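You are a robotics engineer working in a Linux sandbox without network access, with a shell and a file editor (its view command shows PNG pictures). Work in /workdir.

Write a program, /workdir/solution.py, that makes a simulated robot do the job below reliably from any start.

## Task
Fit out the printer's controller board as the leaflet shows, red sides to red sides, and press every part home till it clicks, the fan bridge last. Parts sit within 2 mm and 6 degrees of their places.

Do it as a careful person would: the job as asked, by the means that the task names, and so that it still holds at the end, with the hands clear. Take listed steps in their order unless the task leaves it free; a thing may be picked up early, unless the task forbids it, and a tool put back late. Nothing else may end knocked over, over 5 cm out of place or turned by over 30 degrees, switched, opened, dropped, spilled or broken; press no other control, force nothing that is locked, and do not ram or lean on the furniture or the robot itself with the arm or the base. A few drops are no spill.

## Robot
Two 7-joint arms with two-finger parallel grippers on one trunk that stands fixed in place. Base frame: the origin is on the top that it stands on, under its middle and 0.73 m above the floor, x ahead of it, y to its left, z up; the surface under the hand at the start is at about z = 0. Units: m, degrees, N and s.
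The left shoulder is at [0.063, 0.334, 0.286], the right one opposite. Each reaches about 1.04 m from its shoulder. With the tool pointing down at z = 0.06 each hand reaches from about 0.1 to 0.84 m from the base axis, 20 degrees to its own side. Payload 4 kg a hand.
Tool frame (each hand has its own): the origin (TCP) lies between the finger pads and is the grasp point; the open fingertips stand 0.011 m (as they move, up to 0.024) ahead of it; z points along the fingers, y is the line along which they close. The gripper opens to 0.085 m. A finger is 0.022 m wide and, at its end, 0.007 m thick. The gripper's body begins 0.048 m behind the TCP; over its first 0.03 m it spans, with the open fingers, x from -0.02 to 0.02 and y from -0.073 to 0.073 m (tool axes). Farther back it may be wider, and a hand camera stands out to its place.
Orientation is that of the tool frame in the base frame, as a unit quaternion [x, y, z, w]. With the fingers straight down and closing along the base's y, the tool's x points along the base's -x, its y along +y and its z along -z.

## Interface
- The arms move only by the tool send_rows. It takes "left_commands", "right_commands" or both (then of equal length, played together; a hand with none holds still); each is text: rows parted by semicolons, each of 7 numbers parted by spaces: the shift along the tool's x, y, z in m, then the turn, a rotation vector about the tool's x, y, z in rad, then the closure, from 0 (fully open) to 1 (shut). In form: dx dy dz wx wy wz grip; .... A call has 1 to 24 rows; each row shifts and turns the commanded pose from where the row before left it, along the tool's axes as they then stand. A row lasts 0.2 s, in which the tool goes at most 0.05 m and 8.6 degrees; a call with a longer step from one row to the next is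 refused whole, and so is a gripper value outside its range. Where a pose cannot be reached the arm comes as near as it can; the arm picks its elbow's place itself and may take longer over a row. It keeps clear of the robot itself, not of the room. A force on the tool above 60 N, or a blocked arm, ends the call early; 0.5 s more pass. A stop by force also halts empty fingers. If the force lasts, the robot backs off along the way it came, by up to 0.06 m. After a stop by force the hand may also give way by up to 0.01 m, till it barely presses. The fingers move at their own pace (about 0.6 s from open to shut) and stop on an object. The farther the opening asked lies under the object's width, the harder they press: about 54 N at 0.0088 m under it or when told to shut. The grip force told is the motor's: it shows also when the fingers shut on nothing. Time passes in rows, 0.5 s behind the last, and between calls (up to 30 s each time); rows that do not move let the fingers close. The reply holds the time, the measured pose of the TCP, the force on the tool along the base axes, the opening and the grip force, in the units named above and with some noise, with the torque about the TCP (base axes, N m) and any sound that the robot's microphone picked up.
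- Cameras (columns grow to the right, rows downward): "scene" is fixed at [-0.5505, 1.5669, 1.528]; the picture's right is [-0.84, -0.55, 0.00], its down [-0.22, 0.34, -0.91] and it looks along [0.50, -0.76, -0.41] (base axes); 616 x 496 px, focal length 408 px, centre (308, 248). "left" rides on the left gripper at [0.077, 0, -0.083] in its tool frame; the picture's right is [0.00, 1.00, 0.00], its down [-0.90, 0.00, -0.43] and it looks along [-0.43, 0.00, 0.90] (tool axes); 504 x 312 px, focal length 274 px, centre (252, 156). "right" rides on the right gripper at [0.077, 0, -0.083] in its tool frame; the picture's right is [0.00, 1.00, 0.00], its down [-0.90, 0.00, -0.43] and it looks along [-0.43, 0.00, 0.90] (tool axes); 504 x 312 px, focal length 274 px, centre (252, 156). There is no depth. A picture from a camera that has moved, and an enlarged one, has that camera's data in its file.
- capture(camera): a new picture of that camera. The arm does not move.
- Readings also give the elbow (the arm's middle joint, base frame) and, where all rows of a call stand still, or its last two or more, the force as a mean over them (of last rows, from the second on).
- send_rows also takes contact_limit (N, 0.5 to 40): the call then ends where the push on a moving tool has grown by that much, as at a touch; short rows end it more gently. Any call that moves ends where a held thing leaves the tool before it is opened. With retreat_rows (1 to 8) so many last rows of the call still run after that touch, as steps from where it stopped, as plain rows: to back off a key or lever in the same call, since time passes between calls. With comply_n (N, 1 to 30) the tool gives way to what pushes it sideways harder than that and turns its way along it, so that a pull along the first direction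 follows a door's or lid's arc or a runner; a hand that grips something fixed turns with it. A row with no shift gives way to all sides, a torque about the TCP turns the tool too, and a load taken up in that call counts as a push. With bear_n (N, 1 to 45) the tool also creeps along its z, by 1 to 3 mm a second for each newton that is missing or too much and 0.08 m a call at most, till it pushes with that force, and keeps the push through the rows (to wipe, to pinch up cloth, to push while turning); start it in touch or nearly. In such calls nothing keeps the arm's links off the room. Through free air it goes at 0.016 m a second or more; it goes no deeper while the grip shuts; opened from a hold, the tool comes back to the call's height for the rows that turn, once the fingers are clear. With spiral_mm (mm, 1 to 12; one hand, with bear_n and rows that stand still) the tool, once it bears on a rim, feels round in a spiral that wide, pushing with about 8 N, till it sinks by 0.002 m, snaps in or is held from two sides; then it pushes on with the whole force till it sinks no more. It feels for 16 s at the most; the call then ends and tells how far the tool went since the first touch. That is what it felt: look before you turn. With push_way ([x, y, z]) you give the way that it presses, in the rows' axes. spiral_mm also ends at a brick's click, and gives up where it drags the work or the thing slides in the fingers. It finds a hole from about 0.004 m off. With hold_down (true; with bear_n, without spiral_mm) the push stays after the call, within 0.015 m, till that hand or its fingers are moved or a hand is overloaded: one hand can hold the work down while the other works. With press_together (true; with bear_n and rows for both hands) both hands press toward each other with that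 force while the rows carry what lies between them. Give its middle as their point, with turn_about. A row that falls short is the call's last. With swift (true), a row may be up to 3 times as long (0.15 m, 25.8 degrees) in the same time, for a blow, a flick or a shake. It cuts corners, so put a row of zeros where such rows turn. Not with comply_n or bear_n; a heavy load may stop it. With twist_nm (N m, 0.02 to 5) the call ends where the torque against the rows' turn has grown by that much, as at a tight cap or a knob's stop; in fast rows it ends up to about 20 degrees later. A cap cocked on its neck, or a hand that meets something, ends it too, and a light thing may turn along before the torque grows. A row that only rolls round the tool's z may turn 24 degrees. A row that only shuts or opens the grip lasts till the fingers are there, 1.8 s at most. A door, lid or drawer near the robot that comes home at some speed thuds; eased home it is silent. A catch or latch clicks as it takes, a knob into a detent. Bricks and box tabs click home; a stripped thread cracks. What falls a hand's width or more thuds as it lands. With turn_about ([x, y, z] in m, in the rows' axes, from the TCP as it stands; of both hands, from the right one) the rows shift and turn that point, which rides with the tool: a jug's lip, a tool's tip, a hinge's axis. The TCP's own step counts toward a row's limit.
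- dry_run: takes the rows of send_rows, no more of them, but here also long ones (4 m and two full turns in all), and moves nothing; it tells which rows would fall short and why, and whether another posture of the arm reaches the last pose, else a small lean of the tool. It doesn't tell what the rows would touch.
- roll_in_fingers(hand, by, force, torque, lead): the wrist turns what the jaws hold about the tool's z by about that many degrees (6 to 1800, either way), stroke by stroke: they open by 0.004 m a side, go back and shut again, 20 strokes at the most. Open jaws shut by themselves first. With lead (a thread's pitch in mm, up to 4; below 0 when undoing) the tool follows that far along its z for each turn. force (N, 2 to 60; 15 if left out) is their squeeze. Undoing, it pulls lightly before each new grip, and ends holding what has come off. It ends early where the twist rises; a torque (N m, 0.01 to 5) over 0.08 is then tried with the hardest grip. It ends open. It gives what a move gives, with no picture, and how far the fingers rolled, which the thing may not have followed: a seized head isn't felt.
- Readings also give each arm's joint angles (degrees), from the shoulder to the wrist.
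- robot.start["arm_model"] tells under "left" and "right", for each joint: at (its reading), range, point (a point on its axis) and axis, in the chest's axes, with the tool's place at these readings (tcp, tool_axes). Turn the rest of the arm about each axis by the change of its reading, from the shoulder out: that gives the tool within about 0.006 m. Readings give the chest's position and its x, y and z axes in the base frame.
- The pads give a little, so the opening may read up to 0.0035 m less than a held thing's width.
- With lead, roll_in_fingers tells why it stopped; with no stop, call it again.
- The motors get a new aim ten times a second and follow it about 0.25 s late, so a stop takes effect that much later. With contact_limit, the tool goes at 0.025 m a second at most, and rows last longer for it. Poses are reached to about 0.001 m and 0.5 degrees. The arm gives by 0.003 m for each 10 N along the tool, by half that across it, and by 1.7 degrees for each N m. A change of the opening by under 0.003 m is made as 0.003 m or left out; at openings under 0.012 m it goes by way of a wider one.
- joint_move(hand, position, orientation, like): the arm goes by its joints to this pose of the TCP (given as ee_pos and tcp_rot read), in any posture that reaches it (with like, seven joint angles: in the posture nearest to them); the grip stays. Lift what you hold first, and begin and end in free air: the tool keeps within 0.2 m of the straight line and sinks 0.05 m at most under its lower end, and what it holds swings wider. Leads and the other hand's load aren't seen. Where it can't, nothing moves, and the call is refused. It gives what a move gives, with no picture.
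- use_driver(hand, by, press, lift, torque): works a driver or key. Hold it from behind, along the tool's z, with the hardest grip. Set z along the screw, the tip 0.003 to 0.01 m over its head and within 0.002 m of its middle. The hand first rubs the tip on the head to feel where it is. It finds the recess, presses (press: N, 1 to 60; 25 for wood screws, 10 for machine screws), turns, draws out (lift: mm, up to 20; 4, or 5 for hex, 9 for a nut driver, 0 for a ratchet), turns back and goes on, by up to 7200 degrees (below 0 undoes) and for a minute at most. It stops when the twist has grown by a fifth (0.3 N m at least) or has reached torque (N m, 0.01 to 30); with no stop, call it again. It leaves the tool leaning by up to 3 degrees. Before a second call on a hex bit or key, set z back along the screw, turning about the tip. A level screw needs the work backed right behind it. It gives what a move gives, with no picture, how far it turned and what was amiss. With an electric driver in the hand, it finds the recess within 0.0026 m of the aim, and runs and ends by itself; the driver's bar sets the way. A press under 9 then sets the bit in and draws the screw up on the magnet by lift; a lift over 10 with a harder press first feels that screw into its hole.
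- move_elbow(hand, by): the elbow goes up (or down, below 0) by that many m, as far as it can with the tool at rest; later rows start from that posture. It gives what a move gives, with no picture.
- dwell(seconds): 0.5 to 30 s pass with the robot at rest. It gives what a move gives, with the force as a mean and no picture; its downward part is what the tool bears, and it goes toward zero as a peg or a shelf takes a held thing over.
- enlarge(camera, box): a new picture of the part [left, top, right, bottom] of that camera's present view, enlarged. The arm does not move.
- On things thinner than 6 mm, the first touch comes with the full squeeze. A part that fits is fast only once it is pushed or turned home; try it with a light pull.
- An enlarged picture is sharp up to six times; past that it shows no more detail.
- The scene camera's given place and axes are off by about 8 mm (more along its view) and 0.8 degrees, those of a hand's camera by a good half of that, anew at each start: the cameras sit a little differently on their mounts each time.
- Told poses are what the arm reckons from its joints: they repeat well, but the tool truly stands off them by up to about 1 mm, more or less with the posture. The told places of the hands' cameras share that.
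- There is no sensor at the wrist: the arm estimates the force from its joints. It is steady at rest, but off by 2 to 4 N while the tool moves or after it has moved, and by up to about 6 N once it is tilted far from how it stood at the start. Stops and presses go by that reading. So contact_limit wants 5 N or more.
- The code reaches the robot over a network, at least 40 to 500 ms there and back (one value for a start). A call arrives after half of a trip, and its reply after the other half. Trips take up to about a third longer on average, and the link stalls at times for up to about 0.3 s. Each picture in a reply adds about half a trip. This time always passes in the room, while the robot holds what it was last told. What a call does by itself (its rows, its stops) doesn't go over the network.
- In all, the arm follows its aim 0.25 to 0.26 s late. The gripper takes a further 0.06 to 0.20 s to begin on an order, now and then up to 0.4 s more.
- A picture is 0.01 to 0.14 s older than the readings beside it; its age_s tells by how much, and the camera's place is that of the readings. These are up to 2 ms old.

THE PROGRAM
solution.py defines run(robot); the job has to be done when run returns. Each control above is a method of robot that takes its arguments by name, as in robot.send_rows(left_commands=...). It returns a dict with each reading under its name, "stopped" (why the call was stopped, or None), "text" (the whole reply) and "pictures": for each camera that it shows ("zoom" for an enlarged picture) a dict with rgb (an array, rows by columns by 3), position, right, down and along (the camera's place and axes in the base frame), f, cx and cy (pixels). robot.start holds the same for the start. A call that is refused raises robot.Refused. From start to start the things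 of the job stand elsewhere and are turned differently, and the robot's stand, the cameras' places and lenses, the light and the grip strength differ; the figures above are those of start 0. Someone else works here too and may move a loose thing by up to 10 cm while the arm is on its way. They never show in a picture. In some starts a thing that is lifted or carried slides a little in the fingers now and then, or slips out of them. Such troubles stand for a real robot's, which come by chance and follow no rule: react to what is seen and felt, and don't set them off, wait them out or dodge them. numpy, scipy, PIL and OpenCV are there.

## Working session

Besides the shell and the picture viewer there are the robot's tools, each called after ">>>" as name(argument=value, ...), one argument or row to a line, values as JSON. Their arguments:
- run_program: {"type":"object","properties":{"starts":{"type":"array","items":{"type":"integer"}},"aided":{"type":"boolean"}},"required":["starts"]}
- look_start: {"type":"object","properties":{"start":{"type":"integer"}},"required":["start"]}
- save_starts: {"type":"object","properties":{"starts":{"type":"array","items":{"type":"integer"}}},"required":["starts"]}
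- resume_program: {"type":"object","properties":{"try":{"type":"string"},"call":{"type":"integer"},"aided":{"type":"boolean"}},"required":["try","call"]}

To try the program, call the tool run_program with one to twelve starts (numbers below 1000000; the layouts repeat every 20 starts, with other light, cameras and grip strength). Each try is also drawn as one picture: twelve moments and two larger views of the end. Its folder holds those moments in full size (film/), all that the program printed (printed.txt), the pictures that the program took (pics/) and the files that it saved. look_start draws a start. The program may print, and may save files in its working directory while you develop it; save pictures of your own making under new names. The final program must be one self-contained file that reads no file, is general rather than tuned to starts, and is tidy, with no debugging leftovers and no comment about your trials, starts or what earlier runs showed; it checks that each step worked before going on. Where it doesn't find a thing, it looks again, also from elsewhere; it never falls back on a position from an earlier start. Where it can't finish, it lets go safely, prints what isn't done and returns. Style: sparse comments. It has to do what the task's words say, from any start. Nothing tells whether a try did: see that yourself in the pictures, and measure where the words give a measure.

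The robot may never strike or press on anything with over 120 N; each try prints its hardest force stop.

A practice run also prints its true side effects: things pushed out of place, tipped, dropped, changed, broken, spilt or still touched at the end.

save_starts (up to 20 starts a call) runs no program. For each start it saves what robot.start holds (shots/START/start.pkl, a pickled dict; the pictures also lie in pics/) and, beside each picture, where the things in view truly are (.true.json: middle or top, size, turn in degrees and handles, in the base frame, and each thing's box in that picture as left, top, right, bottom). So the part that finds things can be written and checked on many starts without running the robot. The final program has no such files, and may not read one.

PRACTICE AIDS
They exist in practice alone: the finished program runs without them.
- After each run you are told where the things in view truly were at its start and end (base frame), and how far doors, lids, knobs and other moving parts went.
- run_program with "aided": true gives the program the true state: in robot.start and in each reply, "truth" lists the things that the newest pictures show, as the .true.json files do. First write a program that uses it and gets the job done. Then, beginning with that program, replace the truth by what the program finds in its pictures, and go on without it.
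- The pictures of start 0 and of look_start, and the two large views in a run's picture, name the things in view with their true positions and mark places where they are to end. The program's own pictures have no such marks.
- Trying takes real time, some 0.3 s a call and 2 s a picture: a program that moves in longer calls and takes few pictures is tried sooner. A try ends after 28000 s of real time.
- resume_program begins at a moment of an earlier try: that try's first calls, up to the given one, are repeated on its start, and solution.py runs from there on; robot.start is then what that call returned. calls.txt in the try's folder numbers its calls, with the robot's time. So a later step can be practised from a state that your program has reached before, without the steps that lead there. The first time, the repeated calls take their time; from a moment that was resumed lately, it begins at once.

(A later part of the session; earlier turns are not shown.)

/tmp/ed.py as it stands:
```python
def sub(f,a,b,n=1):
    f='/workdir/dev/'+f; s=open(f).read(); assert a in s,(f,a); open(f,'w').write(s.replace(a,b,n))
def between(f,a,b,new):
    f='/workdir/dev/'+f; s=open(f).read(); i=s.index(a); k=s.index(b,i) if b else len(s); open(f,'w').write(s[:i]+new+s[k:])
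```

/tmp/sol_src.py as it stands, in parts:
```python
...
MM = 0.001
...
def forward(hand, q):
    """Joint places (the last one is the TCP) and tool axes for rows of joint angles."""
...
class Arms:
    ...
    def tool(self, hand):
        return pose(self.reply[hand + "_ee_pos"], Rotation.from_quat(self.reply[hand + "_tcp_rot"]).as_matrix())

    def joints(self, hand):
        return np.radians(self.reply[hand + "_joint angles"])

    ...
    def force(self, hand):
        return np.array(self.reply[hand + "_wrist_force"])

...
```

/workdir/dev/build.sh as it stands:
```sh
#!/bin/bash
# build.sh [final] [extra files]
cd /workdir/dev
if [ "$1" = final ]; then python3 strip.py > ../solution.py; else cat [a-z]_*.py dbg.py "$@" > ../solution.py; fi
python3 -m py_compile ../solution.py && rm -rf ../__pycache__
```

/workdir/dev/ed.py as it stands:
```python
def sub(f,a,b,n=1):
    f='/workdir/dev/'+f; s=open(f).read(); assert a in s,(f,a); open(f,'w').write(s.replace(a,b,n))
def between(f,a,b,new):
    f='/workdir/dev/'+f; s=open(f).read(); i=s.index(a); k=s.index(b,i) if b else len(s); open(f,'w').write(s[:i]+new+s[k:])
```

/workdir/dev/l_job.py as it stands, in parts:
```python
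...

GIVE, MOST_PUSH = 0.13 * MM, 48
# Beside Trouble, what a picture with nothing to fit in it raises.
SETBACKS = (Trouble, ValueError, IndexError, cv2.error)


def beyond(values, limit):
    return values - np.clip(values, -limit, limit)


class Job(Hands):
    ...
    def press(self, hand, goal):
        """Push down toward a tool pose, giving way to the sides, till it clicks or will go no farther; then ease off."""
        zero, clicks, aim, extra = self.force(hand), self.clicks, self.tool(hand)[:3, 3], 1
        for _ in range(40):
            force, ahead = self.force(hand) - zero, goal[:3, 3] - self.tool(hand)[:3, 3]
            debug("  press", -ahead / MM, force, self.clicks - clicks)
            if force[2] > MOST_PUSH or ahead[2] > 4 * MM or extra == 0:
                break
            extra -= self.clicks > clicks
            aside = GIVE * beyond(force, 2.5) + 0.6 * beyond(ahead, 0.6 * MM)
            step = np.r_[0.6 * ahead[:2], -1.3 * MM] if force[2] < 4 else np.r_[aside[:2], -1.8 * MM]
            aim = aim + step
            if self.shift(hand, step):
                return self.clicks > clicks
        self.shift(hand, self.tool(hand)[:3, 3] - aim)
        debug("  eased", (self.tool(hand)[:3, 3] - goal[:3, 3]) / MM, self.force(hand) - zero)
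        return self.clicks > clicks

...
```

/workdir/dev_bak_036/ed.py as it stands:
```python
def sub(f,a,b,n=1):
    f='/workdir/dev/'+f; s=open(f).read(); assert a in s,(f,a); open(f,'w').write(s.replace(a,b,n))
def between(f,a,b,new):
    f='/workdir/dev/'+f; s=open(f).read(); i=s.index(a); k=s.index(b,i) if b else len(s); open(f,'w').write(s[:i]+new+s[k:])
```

```bash
cd /workdir/dev; cat > /tmp/e6.py <<'E'
from ed import *
sub('l_job.py','''GIVE, MOST_PUSH = 0.13 * MM, 48
''','''GIVE, MOST_PUSH = 0.13 * MM, 48
# An arm that pushes down creeps away from its shoulder, by this share of its reach for each newton.
CREEP = 0.00035
''')
sub('l_job.py','''        zero, clicks, aim, extra = self.force(hand), self.clicks, self.tool(hand)[:3, 3], 1
''','''        zero, clicks, aim, extra, borne = self.force(hand), self.clicks, self.tool(hand)[:3, 3], 1, 0
        inward = forward(hand, self.joints(hand))[0][0, 0] - aim
''')
sub('l_job.py','''0.6 * beyond(ahead, 0.6 * MM)
''','''0.6 * beyond(ahead, 0.6 * MM) + CREEP * inward * (force[2] - borne)
''')
sub('l_job.py','''            aim = aim + step
''','''            aim, borne = aim + step, max(force[2], 2)
''')
E
PYTHONPATH=. python3 /tmp/e6.py; sed -n '/def press/,/def insert/p' l_job.py; ./build.sh; grep -B12 'cannot make way' ../runs/036_start106/log.txt | grep -v 'press' | cut -c1-220
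```

```text
    def press(self, hand, goal):
        """Push down toward a tool pose, giving way to the sides, till it clicks or will go no farther; then ease off."""
        zero, clicks, aim, extra, borne = self.force(hand), self.clicks, self.tool(hand)[:3, 3], 1, 0
        inward = forward(hand, self.joints(hand))[0][0, 0] - aim
        for _ in range(40):
            force, ahead = self.force(hand) - zero, goal[:3, 3] - self.tool(hand)[:3, 3]
            debug("  press", -ahead / MM, force, self.clicks - clicks)
            if force[2] > MOST_PUSH or ahead[2] > 4 * MM or extra == 0:
                break
            extra -= self.clicks > clicks
            aside = GIVE * beyond(force, 2.5) + 0.6 * beyond(ahead, 0.6 * MM) + CREEP * inward * (force[2] - borne)
            step = np.r_[0.6 * ahead[:2], -1.3 * MM] if force[2] < 4 else np.r_[aside[:2], -1.8 * MM]
            aim, borne = aim + step, max(force[2], 2)
            if self.shift(hand, step):
                return self.clicks > clicks
        self.shift(hand, self.tool(hand)[:3, 3] - aim)
        debug("  eased", (self.tool(hand)[:3, 3] - goal[:3, 3]) / MM, self.force(hand) - zero)
        return self.clicks > clicks

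    def insert(self, hand, seat, task):
[140 341s] lay bridge right [0.153 0.215 0.022]
[155 379s] #5 inspect blue driver 0.86 change [-0.81   1.413 -0.521  0.362 -0.136  0.256]
[155 379s] plan blue driver [0.196 0.162 0.012] 3.7 right 0.0151 0.0241 7.5227 True
[159 395s] #6 pick blue driver 0.88 change [-0.156 -0.059  0.202 -0.108  0.002 -0.027]
[164 404s] touched right False 0.0 1.038
[165 405s] grip right 0.0151 0.0151 16.2 [ 0.775  0.137 -1.038]
[168 409s] #7 held blue driver 0.86 change [ 0.438  0.071 -0.285 -0.28   0.124  0.107]
[168 409s] meeting 501 24
[178 434s] #8 held blue driver 0.68 change [-0.445  0.384 -0.408 -0.61   0.297 -0.342]
[183 444s] touched left False 0.0 0.3644
[184 445s] grip left 0.0139 0.014 55.1 [ 0.594  0.426 -0.636]
[189 451s] #9 held blue driver 0.85 change [-0.55   0.389  0.685  0.128 -0.004  0.117]
[192 461s] TROUBLE the right arm cannot make way
```

>>> run_program(
  starts=[121,124,127,130,134,138],
)

```text
start 121: the program ran to its end; ended at 15588 s after 7625 calls; force stops 0; side effects: none; picture: runs/037_start121/film.png
truly, at the start (base frame, m): blue motor driver middle [0.353, 0.032, 0.007], turned 138.0 degrees; gold motor driver middle [0.378, 0.265, 0.007], turned -146.0 degrees; grey relay middle [0.393, -0.268, 0.008], turned -93.0 degrees; memory stick middle [0.38, 0.135, 0.028], turned -92.0 degrees; fan bridge middle [0.288, -0.081, 0.022], turned -139.0 degrees; controller leaflet middle [0.522, -0.015, 0.133], turned -91.0 degrees; fuse holder middle [0.285, -0.215, 0.008], turned -90.0 degrees; driver holder middle [0.325, 0.138, 0.008], turned -92.0 degrees; extruder leaflet middle [0.528, -0.605, 0.133], turned -90.0 degrees; gearbox leaflet middle [0.731, -0.005, 0.133], turned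 90.0 degrees; extruder cover middle [0.28, -0.605, 0.072], turned -90.0 degrees
truly, at the end (base frame, m): blue motor driver middle [0.286, -0.011, 0.025], turned -90.0 degrees; blue motor driver middle [0.286, 0.017, 0.025], turned -90.0 degrees; blue motor driver middle [0.286, -0.039, 0.025], turned -90.0 degrees; gold motor driver middle [0.286, -0.067, 0.025], turned -90.0 degrees; red fuse middle [0.245, -0.061, 0.014], turned -17.0 degrees; grey relay middle [0.232, -0.005, 0.029], turned -90.0 degrees; green terminal plug middle [0.226, -0.043, 0.025], turned 90.0 degrees; memory stick middle [0.232, -0.081, 0.032], turned -90.0 degrees; fan bridge middle [0.207, 0.269, 0.022], turned -120.0 degrees; feed knob middle [0.28, -0.605, 0.087], turned -90.0 degrees; black thumb nut middle [0.28, -0.566, 0.083], turned -90.0 degrees; extruder cover middle [0.28, -0.605, 0.072], turned -90.0 degrees; extruder leaflet middle [0.528, -0.605, 0.133], turned -90.0 degrees; red scrap tray middle [0.3, -0.795, 0.012], turned -90.0 degrees; new drive gear middle [0.25, -0.455, 0.01], turned -90.0 degrees
Not fitted: red fuse, blue fuse, bridge. Last setback: no blue fuse is to be seen.

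start 124: the program ran to its end; ended at 3614 s after 1805 calls; force stops 0; side effects: none; picture: runs/037_start124/film.png
truly, at the start (base frame, m): blue motor driver middle [0.072, 0.259, 0.007], turned -17.0 degrees; blue motor driver middle [0.024, 0.144, 0.007], turned 110.0 degrees; blue motor driver middle [0.316, 0.38, 0.007], turned 137.0 degrees; red fuse middle [0.288, -0.012, 0.009], turned 0.0 degrees; blue fuse middle [0.317, -0.017, 0.002], turned 19.0 degrees; grey relay middle [0.147, 0.044, 0.008], turned 11.0 degrees; green terminal plug middle [0.124, 0.168, 0.007], turned 7.0 degrees; memory stick middle [0.341, 0.243, 0.028], turned -99.0 degrees; fan bridge middle [0.367, 0.06, 0.022], turned -93.0 degrees; controller leaflet middle [0.518, 0.078, 0.133], turned -90.0 degrees; fuse holder middle [0.285, -0.115, 0.008], turned -90.0 degrees; driver holder middle [0.286, 0.251, 0.008], turned -99.0 degrees; gearbox leaflet middle [0.731, 0.095, 0.133], turned 90.0 degrees
truly, at the end (base frame, m): blue motor driver middle [0.286, 0.061, 0.025], turned -90.0 degrees; blue motor driver middle [0.286, 0.089, 0.025], turned -90.0 degrees; blue motor driver middle [0.286, 0.117, 0.025], turned -90.0 degrees; gold motor driver middle [0.286, 0.033, 0.025], turned -90.0 degrees; red fuse middle [0.246, 0.133, 0.024], turned -90.0 degrees; blue fuse middle [0.224, 0.133, 0.024], turned 90.0 degrees; grey relay middle [0.232, 0.094, 0.029], turned -90.0 degrees; green terminal plug middle [0.226, 0.057, 0.025], turned 90.0 degrees; memory stick middle [0.232, 0.019, 0.032], turned -90.0 degrees; fan bridge middle [0.286, 0.075, 0.033], turned -90.0 degrees; feed knob middle [0.28, -0.505, 0.087], turned -90.0 degrees; extruder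 cover middle [0.28, -0.505, 0.072], turned -90.0 degrees; black thumb nut middle [0.28, -0.466, 0.083], turned -90.0 degrees; red scrap tray middle [0.3, -0.695, 0.012], turned -90.0 degrees; extruder leaflet middle [0.528, -0.505, 0.133], turned -90.0 degrees; new drive gear middle [0.25, -0.355, 0.01], turned -90.0 degrees
All parts are fitted.

start 127: the program ran to its end; ended at 1943 s after 1019 calls; force stops 0; side effects: none; picture: runs/037_start127/film.png
truly, at the start (base frame, m): blue motor driver middle [0.198, 0.312, 0.007], turned 179.0 degrees; blue motor driver middle [0.281, 0.102, 0.007], turned 42.0 degrees; gold motor driver middle [0.372, 0.271, 0.007], turned 109.0 degrees; blue fuse middle [0.395, -0.203, 0.002], turned -19.0 degrees; grey relay middle [0.382, -0.13, 0.008], turned -100.0 degrees; green terminal plug middle [0.098, -0.168, 0.007], turned -101.0 degrees; fan bridge middle [0.369, 0.001, 0.022], turned -102.0 degrees; controller leaflet middle [0.529, -0.025, 0.133], turned -90.0 degrees; fuse holder middle [0.285, -0.215, 0.008], turned -90.0 degrees; gearbox leaflet middle [0.731, -0.005, 0.133], turned 90.0 degrees; driver holder middle [0.285, 0.165, 0.008], turned -90.0 degrees
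truly, at the end (base frame, m): gold motor driver middle [0.286, -0.067, 0.025], turned -90.0 degrees; red fuse middle [0.246, 0.033, 0.024], turned 90.0 degrees; blue fuse middle [0.224, 0.033, 0.024], turned -90.0 degrees; grey relay middle [0.232, -0.005, 0.029], turned -91.0 degrees; green terminal plug middle [0.226, -0.043, 0.025], turned -90.0 degrees; memory stick middle [0.232, -0.081, 0.032], turned -90.0 degrees; fan bridge middle [0.286, -0.025, 0.033], turned -90.0 degrees; feed knob middle [0.28, -0.605, 0.087], turned -90.0 degrees; black thumb nut middle [0.28, -0.566, 0.083], turned -90.0 degrees; extruder cover middle [0.28, -0.605, 0.072], turned -90.0 degrees; extruder leaflet middle [0.528, -0.605, 0.133], turned -90.0 degrees; red scrap tray middle [0.3, -0.795, 0.012], turned -90.0 degrees; new drive gear middle [0.25, -0.455, 0.01], turned -90.0 degrees
All parts are fitted.

start 130: the program ran to its end; ended at 2964 s after 1279 calls; force stops 0; side effects: none; picture: runs/037_start130/film.png
truly, at the start (base frame, m): blue motor driver middle [0.282, 0.218, 0.008], turned 116.0 degrees; blue motor driver middle [0.169, -0.058, 0.007], turned -29.0 degrees; blue motor driver middle [0.074, 0.19, 0.007], turned 78.0 degrees; gold motor driver middle [0.115, 0.067, 0.007], turned 112.0 degrees; red fuse middle [0.086, 0.086, 0.002], turned -40.0 degrees; grey relay middle [0.079, -0.09, 0.008], turned 66.0 degrees; green terminal plug middle [0.296, -0.327, 0.007], turned -111.0 degrees; memory stick middle [0.352, 0.162, 0.028], turned -89.0 degrees; fan bridge middle [0.28, -0.114, 0.022], turned -152.0 degrees; controller leaflet middle [0.486, -0.053, 0.133], turned -90.0 degrees; driver holder middle [0.297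, 0.161, 0.008], turned -89.0 degrees; fuse holder middle [0.261, -0.265, 0.008], turned -91.0 degrees; gearbox leaflet middle [0.731, -0.005, 0.133], turned 90.0 degrees
truly, at the end (base frame, m): blue motor driver middle [0.286, -0.039, 0.025], turned -90.0 degrees; blue motor driver middle [0.286, -0.011, 0.025], turned -90.0 degrees; blue motor driver middle [0.286, 0.017, 0.025], turned -91.0 degrees; gold motor driver middle [0.286, -0.067, 0.025], turned -90.0 degrees; red fuse middle [0.246, 0.033, 0.024], turned -90.0 degrees; blue fuse middle [0.224, 0.033, 0.024], turned -90.0 degrees; grey relay middle [0.232, -0.005, 0.029], turned -90.0 degrees; green terminal plug middle [0.226, -0.043, 0.025], turned 90.0 degrees; memory stick middle [0.232, -0.081, 0.032], turned -90.0 degrees; fan bridge middle [0.286, -0.025, 0.033], turned 90.0 degrees; feed knob middle [0.28, -0.605, 0.087], turned -90.0 degrees; black thumb nut middle [0.28, -0.566, 0.083], turned -90.0 degrees; extruder cover middle [0.28, -0.605, 0.072], turned -90.0 degrees; extruder leaflet middle [0.528, -0.605, 0.133], turned -90.0 degrees; red scrap tray middle [0.3, -0.795, 0.012], turned -90.0 degrees; new drive gear middle [0.25, -0.455, 0.01], turned -90.0 degrees
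All parts are fitted.

start 134: the program ran to its end; ended at 3222 s after 1688 calls; force stops 0; side effects: none; picture: runs/037_start134/film.png
truly, at the start (base frame, m): blue motor driver middle [0.121, -0.154, 0.007], turned 86.0 degrees; blue motor driver middle [0.392, 0.266, 0.007], turned 128.0 degrees; blue motor driver middle [0.386, -0.069, 0.007], turned -43.0 degrees; gold motor driver middle [0.273, 0.156, 0.012], turned -34.0 degrees; red fuse middle [0.379, -0.21, 0.002], turned -39.0 degrees; grey relay middle [0.229, -0.223, 0.013], turned -152.0 degrees; green terminal plug middle [0.377, -0.329, 0.007], turned 159.0 degrees; fan bridge middle [0.104, 0.163, 0.022], turned 123.0 degrees; controller leaflet middle [0.518, -0.019, 0.133], turned -89.0 degrees; gearbox leaflet middle [0.731, -0.005, 0.133], turned 90.0 degrees; black thumb nut middle [0.28, -0.566, 0.083], turned -90.0 degrees; extruder leaflet middle [0.528, -0.605, 0.133], turned -90.0 degrees; fuse holder middle [0.266, -0.208, 0.008], turned -76.0 degrees; driver holder middle [0.311, 0.159, 0.008], turned -86.0 degrees
truly, at the end (base frame, m): red fuse middle [0.246, 0.033, 0.024], turned 90.0 degrees; blue fuse middle [0.224, 0.033, 0.024], turned 90.0 degrees; grey relay middle [0.232, -0.005, 0.029], turned -90.0 degrees; green terminal plug middle [0.226, -0.043, 0.025], turned -90.0 degrees; memory stick middle [0.232, -0.081, 0.032], turned -91.0 degrees; fan bridge middle [0.286, -0.025, 0.033], turned 90.0 degrees; feed knob middle [0.28, -0.605, 0.087], turned -90.0 degrees; black thumb nut middle [0.28, -0.566, 0.083], turned -90.0 degrees; extruder cover middle [0.28, -0.605, 0.072], turned -90.0 degrees; extruder leaflet middle [0.528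, -0.605, 0.133], turned -90.0 degrees; red scrap tray middle [0.3, -0.795, 0.012], turned -90.0 degrees; new drive gear middle [0.25, -0.455, 0.01], turned -90.0 degrees
All parts are fitted.

start 138: the program ran to its end; ended at 1855 s after 1043 calls; force stops 0; side effects: none; picture: runs/037_start138/film.png
truly, at the start (base frame, m): blue motor driver middle [0.345, 0.268, 0.007], turned -153.0 degrees; blue motor driver middle [0.281, 0.066, 0.012], turned -106.0 degrees; blue motor driver middle [0.256, 0.289, 0.007], turned -147.0 degrees; gold motor driver middle [0.041, 0.117, 0.007], turned -106.0 degrees; red fuse middle [0.274, -0.3, 0.002], turned 20.0 degrees; blue fuse middle [0.247, -0.029, 0.014], turned -129.0 degrees; grey relay middle [0.364, 0.011, 0.008], turned 60.0 degrees; green terminal plug middle [0.362, -0.053, 0.007], turned 131.0 degrees; memory stick middle [0.361, 0.192, 0.028], turned -83.0 degrees; fan bridge middle [0.144, -0.009, 0.022], turned 78.0 degrees; controller leaflet middle [0.503, 0.01, 0.133], turned -92.0 degrees; driver holder middle [0.306, 0.185, 0.008], turned -83.0 degrees; fuse holder middle [0.285, -0.215, 0.008], turned -90.0 degrees; gearbox leaflet middle [0.731, -0.005, 0.133], turned 90.0 degrees
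truly, at the end (base frame, m): blue motor driver middle [0.286, 0.017, 0.025], turned -90.0 degrees; blue motor driver middle [0.286, -0.039, 0.025], turned -90.0 degrees; blue motor driver middle [0.286, -0.011, 0.025], turned -90.0 degrees; gold motor driver middle [0.286, -0.067, 0.025], turned -90.0 degrees; red fuse middle [0.246, 0.033, 0.024], turned -90.0 degrees; blue fuse middle [0.224, 0.033, 0.024], turned 90.0 degrees; grey relay middle [0.232, -0.005, 0.029], turned -91.0 degrees; green terminal plug middle [0.226, -0.043, 0.025], turned 91.0 degrees; memory stick middle [0.232, -0.081, 0.032], turned -90.0 degrees; fan bridge middle [0.286, -0.025, 0.033], turned 90.0 degrees; feed knob middle [0.28, -0.605, 0.087], turned -90.0 degrees; black thumb nut middle [0.28, -0.566, 0.083], turned -90.0 degrees; extruder cover middle [0.28, -0.605, 0.072], turned -90.0 degrees; extruder leaflet middle [0.529, -0.605, 0.133], turned -90.0 degrees; new drive gear middle [0.25, -0.455, 0.01], turned -90.0 degrees
All parts are fitted.
```

```bash
cd /workdir; ls runs | tail -8; grep -nE 'TROUBLE|BUG|drag' runs/037_start121/log.txt | head -80; wc -l dev/*.py
```

```text
036_start112
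036_start117
037_start121
037_start124
037_start127
037_start130
037_start134
037_start138
74:[205 456s] TROUBLE the left hand was stopped: stopped in row 7 (left hand): the force on the tool changed by as much as was asked; the commanded pose now lies on the row's line, as far along as the tool got
112:[304 645s] TROUBLE something is in the way of the right hand
119:[331 707s] TROUBLE something is in the way of the right hand
143:[418 928s] TROUBLE the right hand fell short
161:[490 1085s] TROUBLE something is in the way of the left hand
266:[657 1373s] TROUBLE the blue driver does not go in
338:[970 1916s] TROUBLE no blue driver is to be seen
480:[1290 2543s] TROUBLE the blue driver does not go in
581:[1460 2852s] TROUBLE the gold driver has moved
644:[1636 3213s] TROUBLE the red fuse cannot be handed over as it is held
653:[1675 3288s] TROUBLE the red fuse cannot be handed over as it is held
737:[1882 3720s] TROUBLE the red fuse is not where it was
763:[2031 4004s] drag red fuse right [0.26  0.041 0.044] 30.0983 [-0.    -0.004  0.   ]
766:[2052 4063s] drag red fuse right [0.277 0.042 0.043] 30.0983 [-0.014  0.     0.   ]
769:[2073 4128s] drag red fuse right [0.252 0.042 0.043] 30.0983 [ 0.009 -0.005  0.   ]
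772:[2094 4198s] drag red fuse left [0.28  0.046 0.043] 30.0983 [-0.012 -0.003  0.   ]
774:[2103 4234s] TROUBLE the left hand was stopped: stopped in row 8 (left hand): the force on the tool changed by as much as was asked; the commanded pose now lies on the row's line, as far along as the tool got
776:[2120 4280s] drag red fuse left [0.28  0.058 0.04 ] 55.0982 [-0.014  0.     0.   ]
779:[2151 4362s] drag red fuse right [0.262 0.04  0.041] 0.1494 [0.003 0.005 0.   ]
782:[2174 4420s] drag red fuse right [0.265 0.046 0.042] 0.1494 [-0.002 -0.008  0.   ]
785:[2195 4474s] drag red fuse right [0.263 0.04  0.042] 0.1494 [-0.   -0.04  0.  ]
819:[2322 4801s] TROUBLE the blue fuse is not in the right hand as it should be
843:[2414 5040s] TROUBLE the right arm was stopped: stopped (right hand): the held thing left the tool; the commanded pose is now the measured one
883:[2568 5279s] TROUBLE no blue fuse is to be seen
923:[2781 5740s] TROUBLE the left hand did not get hold of the blue fuse
1013:[3027 6275s] TROUBLE the left hand did not get hold of the blue fuse
1015:[3032 6294s] TROUBLE the right arm was stopped: stopped (right hand): the held thing left the tool; the commanded pose is now the measured one
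1038:[3121 6504s] TROUBLE the right arm was stopped: stopped (right hand): the held thing left the tool; the commanded pose is now the measured one
1072:[3266 6850s] TROUBLE the right arm was stopped: stopped (right hand): the held thing left the tool; the commanded pose is now the measured one
1102:[3382 7108s] TROUBLE the left arm was stopped: stopped (left hand): the held thing left the tool; the commanded pose is now the measured one
1130:[3478 7325s] TROUBLE the right hand did not get hold of the relay
1175:[3718 7744s] TROUBLE no relay is to be seen
1203:[3873 7979s] TROUBLE no relay is to be seen
1238:[4059 8240s] TROUBLE no relay is to be seen
1260:[4127 8415s] TROUBLE no relay is to be seen
1281:[4311 8770s] TROUBLE the left hand did not get hold of the relay
1287:[4338 8820s] TROUBLE the right hand did not get hold of the relay
1307:[4414 8976s] TROUBLE the left arm was stopped: stopped (left hand): the held thing left the tool; the commanded pose is now the measured one
1345:[4608 9322s] TROUBLE the right arm was stopped: stopped (right hand): the held thing left the tool; the commanded pose is now the measured one
1370:[4700 9563s] TROUBLE the plug has moved
1393:[4788 9795s] TROUBLE the plug has moved
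1426:[4899 10067s] TROUBLE the right hand did not get hold of the plug
1506:[5104 10487s] TROUBLE the left hand did not get hold of the red fuse
1517:[5136 10558s] TROUBLE the right arm was stopped: stopped (right hand): the held thing left the tool; the commanded pose is now the measured one
1545:[5245 10806s] TROUBLE the right hand was stopped: stopped in row 3 (left hand): the held thing left the tool; the commanded pose is now the measured one
1621:[5530 11188s] TROUBLE the left hand was stopped: stopped in row 2 (left hand): the force on the tool changed by as much as was asked (hand on the other arm); the commanded pose now lies on the row's line, as far along as the tool got
1632:[5570 11284s] TROUBLE the right arm was stopped: stopped (right hand): the held thing left the tool; the commanded pose is now the measured one
1659:[5672 11524s] TROUBLE the left hand did not get hold of the red fuse
1693:[5772 11770s] TROUBLE the right arm was stopped: stopped (right hand): the held thing left the tool; the commanded pose is now the measured one
1761:[6022 12198s] TROUBLE the left hand did not get hold of the red fuse
1774:[6076 12323s] TROUBLE the right hand did not get hold of the red fuse
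1799:[6172 12553s] TROUBLE the left arm was stopped: stopped (left hand): the held thing left the tool; the commanded pose is now the measured one
1855:[6377 12947s] TROUBLE the right arm was stopped: stopped (right hand): the held thing left the tool; the commanded pose is now the measured one
1924:[6542 13307s] TROUBLE the blue fuse is not in the right hand as it should be
1927:[6558 13353s] TROUBLE the blue fuse is not where it was
1949:[6642 13587s] TROUBLE the left hand did not get hold of the blue fuse
2069:[6922 14149s] TROUBLE the blue fuse is not in the left hand as it should be
2095:[7039 14441s] TROUBLE the blue fuse is not in the left hand as it should be
2108:[7094 14551s] TROUBLE the right hand did not get hold of the blue fuse
2120:[7146 14657s] TROUBLE the right hand did not get hold of the blue fuse
2131:[7182 14736s] TROUBLE the left arm was stopped: stopped (left hand): the held thing left the tool; the commanded pose is now the measured one
2147:[7231 14872s] TROUBLE no blue fuse is to be seen
2179:[7410 15206s] drag blue fuse left [ 0.242 -0.032  0.044] 30.0983 [0.015 0.026 0.   ]
    65 dev/a_geom.py
    88 dev/b_model.py
    16 dev/br.py
   127 dev/c_arm.py
    16 dev/cmp.py
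    24 dev/colstat.py
    90 dev/d_things.py
   107 dev/dbg.py
   102 dev/e_edges.py
     4 dev/ed.py
   142 dev/f_colour.py
    23 dev/fitbig.py
    43 dev/fitboard.py
    57 dev/fitparts.py
   253 dev/g_find.py
    24 dev/gt.py
   243 dev/h_motion.py
    23 dev/held.py
    27 dev/hold.py
   142 dev/i_grasp.py
   198 dev/j_look.py
   276 dev/k_job.py
   243 dev/l_job.py
    19 dev/lg.py
    14 dev/mos.py
    93 dev/off.py
     6 dev/pk.py
    52 dev/replay.py
    17 dev/show.py
    31 dev/st.py
     6 dev/strip.py
    51 dev/surv.py
    41 dev/testfind.py
    79 dev/tmp_collect.py
  2742 total
```

```bash
cd /workdir; cat dev/k_job.py
```

```text
# ---------------------------------------------------------------- handling parts

APPROACH = 0.06
SLIDES = np.array([twist((x * MM, 0, z * MM, 0, np.radians(a), 0)) for x in range(-8, 9) for z in range(-6, 9) for a in range(-24, 25, 4)])
SMALL_SLIDES = np.array([pose((x * MM, 0, z * MM)) for x, z in ((0, 0), (-1.3, 0), (1.3, 0), (-2.6, 0), (2.6, 0), (0, -1.5), (0, 1.5))])
Plan = collections.namedtuple("Plan", "cost hand grasp seat")


class Hands(Eyes):
    """Picks parts up, hands them over and puts them down."""

    def __init__(self, robot):
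        super().__init__(robot)
        self.failures = []

    def reaches(self, hand, part, T, grasp, loaded=False, margin=1.0):
        """Postures above a grasp of a part at a pose: drawn back along the fingers, or lifted with the part."""
        goal = T @ grasp.local
        start = shifted(goal, UP * (APPROACH + part.shape.radius / 2)) if loaded else backed(goal, APPROACH)
        gear = self.gear(hand, grasp.opening, (part, grasp) if loaded else None)
        return start, self.choices(hand, start, (goal, grasp.opening), gear, other=False, but=part, margin=margin)

    def takes(self, hand, part, seats, level):
        """Upright grasps above a level with which a hand can put the part in, each with its seat."""
        ground = Ground(self.standing(part), seats[0][:3, 3])
        return [(g, S) for S in seats for grasp in grasps(part, [(S, ground)], 5, above=level) if abs(grasp.local[1, 1]) > 0.9
                for g in grasp.both_ways() if self.reaches(hand, part, S, g, True)[1]]

    def misgivings(self, hand, goal):
        """The cost of gripping where it has failed before: along the same line, and more with the same hand and pose."""
        alike = [(h, T) for h, T in self.failures if gap(T, goal) < 0.015 and abs(T[:3, 1] @ goal[:3, 1]) > 0.94]
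        return sum(3 + 3 * (h == hand and angle(T, goal) < 20) for h, T in alike)

    def plan(self, part, T, seats=()):
        """The best way to pick a part at a pose for one of its seats, if any are given; the plan names a seat if it needs no hand-over."""
        others, waist = self.standing(part), WAIST[part.name] * MM
        here = T, Ground(others, apply(T, part.shape.middle), Thing(part.name, part.shape, T))
        if seats:
            there, givers = Ground(others, seats[0][:3, 3]), [h for h in HANDS if self.takes(OTHER[h], part, seats, waist + 0.7 * MM)]
            ways = [Plan(g.cost, h, g, S) for S in seats for g in grasps(part, [here, (S, there)], 31, above=waist) for h in HANDS]
            ways += [Plan(g.cost + 3, h, g, None) for g in grasps(part, [here], below=waist - 0.7 * MM) for h in givers]
        else:
            ways = [Plan(g.cost, h, g, None) for g in grasps(part, [here]) for h in HANDS]
        best = Plan(np.inf, None, None, None)
        for cost, hand, grasp, S in sorted(ways, key=lambda w: w.cost):
            for g in grasp.both_ways() if cost < best.cost else ():
                there = [(0,)] if S is None else self.reaches(hand, part, S, g, True)[1]
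                here = there and self.reaches(hand, part, T, g)[1]
                if here:
                    total = cost + 0.05 * (here[0][0] + there[0][0]) + (bool(seats) and S is None and g.local[2, 0] > 0)
                    best = min(best, Plan(total + self.misgivings(hand, T @ g.local), hand, g, S), key=lambda p: p.cost)
        return best

    def open_to(self, hand, width):
        if 0.3 * MM < abs(self.opening(hand) - width) < 4 * MM:
            self.set_opening(hand, width + 9 * MM)
        self.set_opening(hand, width)

    def take_hold(self, hand, part, grasp, firmly, feel=0.0):
        """Go the last stretch to a grasp, and by 'feel' farther to find the ground; stop short of what is touched there, and grip."""
        goal = part.pose @ grasp.local
        self.move(hand, backed(goal, 0.018), 0.005, exact=True, contact_limit=8)
        for _ in range(3):
            touched = self.line(hand, backed(goal, -feel), 0.003, contact_limit=6)
            short = -apply(inv(goal), self.tool(hand)[:3, 3])[2]
            debug("touched", hand, bool(touched), feel, short / MM)
            if touched or short < 1.2 * MM:
                break
        if short > 2.5 * MM:
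            raise Trouble(f"something is in the way of the {hand} hand")
        if touched or feel:
            self.line(hand, backed(self.tool(hand), (0.4 if feel else 0.8) * MM + (0 if touched else feel + short)))
        self.set_opening(hand, 0 if firmly else grasp.width - 3 * MM)
        debug("grip", hand, grasp.width, self.opening(hand), self.reply[hand + "_gripper_force"], apply(inv(goal), self.tool(hand)[:3, 3]) * 1000)
        if not self.holds(hand, grasp.width):
            self.set_opening(hand, grasp.opening)
            raise Trouble(f"the {hand} hand did not get hold of the {part.name}")
        grasp.local = grasp.local @ pose(apply(inv(goal), self.tool(hand)[:3, 3]) * [1, 0, 1])

    def let_go(self, hand):
        grasp, self.held[hand] = self.held[hand][1], None
        self.set_opening(hand, max(grasp.opening, grasp.width + 5 * MM))
        self.move(hand, backed(self.tool(hand), 0.03), 0.008)

    def measure(self, hand, views, wander=0.6):
        """See how the part sits in the fingers, which let it slide and swing only along their pads."""
        part, grasp = self.held[hand]
        shape, others, tool = part.shape, nearby(self.standing(), part.middle, 0.1), self.tool(hand)
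        scans = [Scan(view, self.standing(), part.middle) for view in views]
        closing, fits = np.abs(grasp.local[:3, 1]), []
        slid = tool @ SLIDES @ inv(grasp.local)
        likely = slid[np.argsort(-sum(scan.score(shape, slid, 0.3, 100) for scan in scans))[:20:4]]
        for start in [*(tool @ SMALL_SLIDES @ inv(grasp.local)), *likely]:
            T, support = fit_edges(shape, start, views, REACHES[2:], np.r_[1.5 - 0.7 * closing, 1 + 2 * closing], others, wander)
            score = np.mean([scan.score(shape, T[None], 0.3, 400)[0] for scan in scans])
            doubt = min(6 * np.linalg.norm(apply(T, shape.middle) - part.middle) / MM + 3 * angle(T, part.pose), 50)
            fits.append((merit(support, 0.3 * score) - doubt, T, support))
        _, T, support = max(fits, key=lambda f: f[0])
        debug_fit("held", part, T, support, views)
        if support < 0.4:
            raise Trouble(f"the {part.name} is not in the {hand} hand as it should be")
        part.pose, grasp.local = T, inv(T) @ tool

    def close_up(self, hand, part):
        return self.picture(hand, part.middle, 0.015 + 1.9 * part.shape.radius)

    def pick(self, part, hand, grasp, firmly=False):
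        start, postures = self.reaches(hand, part, part.pose, grasp)
        self.failures.append((hand, part.pose @ grasp.local))
        self.open_to(hand, grasp.opening)
        self.travel(hand, start, postures)
        try:
            self.move(hand, backed(part.pose @ grasp.local, 0.035), contact_limit=10)
            view, others = self.close_up(hand, part), nearby(self.standing(part), part.middle, 0.05)
            T, _ = fit_edges(part.shape, part.pose, [view, *part.views], REACHES, (2, 2, 2, 4, 4, 4), others)
            support = fit_edges(part.shape, T, [view], (0.4, 0.3), (0.3, 0.3, 0.3, 1, 1, 1), others)[1]
            debug_fit("pick", part, T, support, [view])
            if support < 0.4 or gap(T, part.pose) > 4 * MM:
                raise Lost(f"the {part.name} has moved")
            part.pose, flat = T, np.ptp(apply(T, part.shape.corners)[:, 2]) < 0.009
            self.take_hold(hand, part, grasp, firmly or part.name == "bridge", 5 * MM * flat)
        except Trouble:
            self.line(hand, start)
            raise
        self.failures.pop()
        self.held[hand] = part, grasp
        self.move(hand, shifted(self.tool(hand), 0.015 * UP), 0.005)
        self.move(hand, shifted(start, 0.015 * UP))
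        self.measure(hand, [self.close_up(hand, part)])

    def meetings(self, giver, held, takes):
        """Ways for both hands to hold a part, low ones first: the giver's posture and pose, the taker's posture, grasp and seat."""
        taker, found = OTHER[giver], []
        for trial in range(2500):
            if len(found) >= 24 or (found and trial > 600):
                break
            take, seat = takes[trial % len(takes)]
            a, b = held.local[:3, 2], take.local[:3, 2]
            across = turn(UP, self.random.normal(0, 30)) @ turn((1, 0, 0), self.random.normal(0, 15)) @ [0, -SIDE[giver], 0]
            roll = self.random.uniform(-180, 180) if a @ b < -0.8 else self.random.normal(0, 25)
            R = turn(across, roll) @ Rotation.align_vectors([across, -UP], [a - b, a + b + 0.01], [np.inf, 1])[0].as_matrix()
            H = pose(self.random.uniform((0.16, -0.2, 0.08), (0.36, 0.2, 0.2 + 0.0003 * min(trial, 800))), R)
            give = self.choices(giver, H @ held.local, (backed(H @ held.local, 0.08), held.opening), other=False)
            goal, gear = H @ take.local, self.gear(taker, take.opening)
            get = give and self.choices(taker, backed(goal, 0.09), (goal, take.opening), gear, other=False)
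            for (c1, q1), (c2, q2) in itertools.product(give[:2], get[:2]):
                if ball_gap(arm_balls(giver, q1, self.gear(giver))[0], arm_balls(taker, q2, gear)[0]) > 0.02:
                    over_board = BOARD.distance(apply(inv(self.board.pose), H[None, :3, 3] * [1, 1, 0]))[0] < 0.04
                    found.append((0.4 * c1 + 0.2 * c2 + 35 * H[2, 3] + 1.5 * over_board, q1, H @ held.local, q2, take, seat))
                    break
        debug("meeting", trial, len(found))
        return [f[1:] for f in sorted(found, key=lambda f: f[0])]

    def hand_over(self, giver, seats):
        taker, (part, held) = OTHER[giver], self.held[giver]
        level = max(held.level + 1.3 * MM, (WAIST[part.name] + 0.7) * MM)
        takes = [(g, S) for g, S in self.takes(taker, part, seats, level) if hands_apart(held, g) > 0]
        if not takes:
            raise Trouble(f"the {part.name} cannot be handed over as it is held")
        meetings = self.meetings(giver, held, takes)
        while True:
            meeting = self.reach(giver, meetings)
            if not meeting:
                raise Trouble("the hands find no place to meet")
            *_, posture, take, seat = meeting
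            self.open_to(taker, take.opening)
            if self.reach(taker, [(posture, backed(part.pose @ take.local, 0.09))]):
                break
            meetings = [m for m in meetings if m is not meeting]
        try:
            self.move(taker, backed(part.pose @ take.local, 0.03))
            self.measure(giver, [self.close_up(h, part) for h in (taker, giver)])
            take.local[2, 3] += max(held.level + 1.2 * MM - take.level, 0)
            self.take_hold(taker, part, take, True)
        except Trouble:
            self.line(taker, backed(self.tool(taker), 0.07))
            raise
        self.held[taker] = part, take
        self.let_go(giver)
        self.move(giver, backed(self.tool(giver), 0.05))
        self.measure(taker, [self.close_up(h, part) for h in (taker, giver)])
        return seat

    def lay_places(self, hand, part, grasp, seats):
        """Poses on free table in which a hand can lay a part down, best those from which it is easy to fit."""
        shape, others, found = part.shape, self.standing(part), []
        turns = np.concatenate(resting_turns(shape))
        pads = apply(grasp.local, fingers(grasp.opening) + UP * tip_reach(grasp.width))
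        lowest = (turns[:, 2] @ shape.corners.T).min(1)
        drop = np.maximum(lowest - (turns[:, 2] @ pads.T).min(1), 0) + 0.5 * MM
        costs = drop / (2 * MM) + np.array([lean(R @ grasp.local[:3, :3]) / 30 for R in turns]) ** 2
        for trial in range(4000):
            if len(found) >= 30:
                break
            i = self.random.choice(np.flatnonzero(costs < costs.min() + 0.5 + trial / 1000))
            T = pose((*self.random.uniform((0.11, -0.35), (0.38, 0.3)) + [0, self.board.pose[1, 3]], drop[i] - lowest[i]), turns[i])
            outline = apply(T, shape.points[::len(shape.points) // 60])
            room = min(t.shape.distance(apply(inv(t.pose), outline)).min() for t in others)
            elsewhere = np.linalg.norm((T - part.pose)[:2, 3]) > shape.radius
            postures = elsewhere and room > 0.035 - 6e-6 * trial and self.reaches(hand, part, T, grasp, True)[1]
            if postures:
                found.append((costs[i] + 0.1 * postures[0][0] + 4 * gap(T, part.pose) - 40 * min(room, 0.06), T))
        rated = []
        for cost, T in sorted(found, key=lambda f: f[0]):
            if sum(c < 99 for c, _ in rated) < 5:
                rated.append((cost + min(self.plan(part, resting(shape, 0, 0)(T[None].copy())[0], seats).cost, 200), T))
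        return [T for _, T in sorted(rated, key=lambda f: f[0])]

    def put_down(self, hand, seats):
        part, grasp = self.held[hand]
        self.park(OTHER[hand])
        ways = [(T, *self.reaches(hand, part, T, grasp, True)) for T in self.lay_places(hand, part, grasp, seats)[:6]]
        reached = self.reach(hand, [(q, start, T) for T, start, postures in ways for _, q in postures[:2]])
        T = reached[2] if reached else resting(part.shape, 0, 0)(part.pose[None].copy())[0]
        debug("lay", part.name, hand, apply(T, part.shape.middle))
        goal = T @ grasp.local
        if self.line(hand, shifted(goal, 0.015 * UP), contact_limit=8) or self.line(hand, goal, 0.003, contact_limit=6):
            self.line(hand, shifted(self.tool(hand), MM * UP))
        part.views = []
        self.let_go(hand)
        self.move(hand, backed(self.tool(hand), 0.04))

    def fingertip_stance(self, part, path, slants=(0,)):
        """A hand, its tool pose and postures, in which the shut fingertips rest on a part and can follow a path over it."""
        ground, relief, found = Ground(self.standing(part), path[0]), Ground([part], path[0]), []
        for slant, yaw, roll in itertools.product(slants, range(0, 360, 30), range(0, 360, 90)):
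            R = turn(UP, yaw) @ self.board.pose[:3, :3] @ turn((0, 1, 0), slant) @ DOWN @ turn(UP, roll)
            rise, least = (-relief.headroom(path[0] + fingers(0) @ R.T, level) for level in (2, -1))
            if rise > 0.012 or (roll and not slant):
                continue
            tight = ground.fit(R, path + (least + 0.4 * MM) * UP, np.zeros(len(path)))[0].max()
            first, last = (backed(pose(p + rise * UP, R), tip_reach(0)) for p in (path[0], path[-1]))
            for hand in HANDS if tight < np.inf else ():
                there, here = (self.choices(hand, backed(T, 0.05), (T, 0), self.gear(hand, 0), False, part) for T in (last, first))
                found += [(tight + slant / self.random.uniform(10, 20) + 0.1 * here[0][0], hand, first, here)] if there and here else []
        return min(found, key=lambda f: f[0])[1:] if found else None

    def fingertips_over(self, hand, T, postures):
        self.set_opening(hand, 0)
        self.travel(hand, backed(T, 0.05), postures)
        self.move(hand, shifted(T, 0.004 * UP), 0.008, exact=True, contact_limit=8)

    def drag_way(self, part):
        """How to push a part toward more room, or draw it there by its top: the shift, and the stance to begin with."""
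        points, others = apply(part.pose, part.shape.points[::5]), self.standing(part)
        top, ways = np.r_[part.middle[:2], points[:, 2].max()], []

        def room(by):
            return min([0.03] + [shape.distance(apply(inv(T), points + by + 2 * MM * UP)).min() for shape, T in nearby(others, top, 0.1)])

        for azimuth in range(0, 360, 15):
            steps = np.arange(0, 0.081, 0.002)[:, None] * turn(UP, azimuth)[:, 0]
            count = np.argmin([room(by) > min(room(0), MM) - 0.3 * MM for by in steps] + [False])
            for k in {min(count, most) for most in (11, 21, 41)} - {0, 1, 2}:
                cost = min(self.plan(part, shifted(part.pose, steps[k - 1])).cost, 30)
                ways.append((cost + self.random.uniform(0, 2) + 0.1 * abs(k - 21), steps[:k]))
        ways.sort(key=lambda w: w[0])
        pushes = [(steps, ((points - top) @ unit(steps[-1])).min() - 0.012, aside)
                  for cost, steps in ways for aside in (0, -0.007, 0.007) if cost < 25 and points[:, 2].min() < 3 * MM]
        draws = [(steps, ahead, 0) for _, steps in ways[:12] for ahead in (0, 0.005, 0.01, 0.015)]
        for steps, ahead, aside in pushes + draws if self.random.random() < 0.7 else draws + pushes:
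            way = unit(steps[-1])
            stance = self.fingertip_stance(part, top + steps + ahead * way + aside * np.cross(UP, way), (0, 30, 55))
            if stance:
                return steps[-1], *stance
        return None

    def drag(self, part, by, hand, T, postures):
        debug("drag", part.name, hand, T[:3, 3], lean(T), by)
        self.fingertips_over(hand, T, postures)
        self.line(hand, shifted(T, -0.005 * UP), 0.002, contact_limit=7)
        self.line(hand, shifted(self.tool(hand), by), 0.002, bear_n=6, push_way=(-T[2, :3]).tolist(), contact_limit=15)
        part.pose, part.views = shifted(part.pose, (self.tool(hand) - T)[:3, 3] * [1, 1, 0]), []
        self.move(hand, shifted(self.tool(hand), 0.008 * UP))
        self.move(hand, backed(self.tool(hand), 0.06))
```

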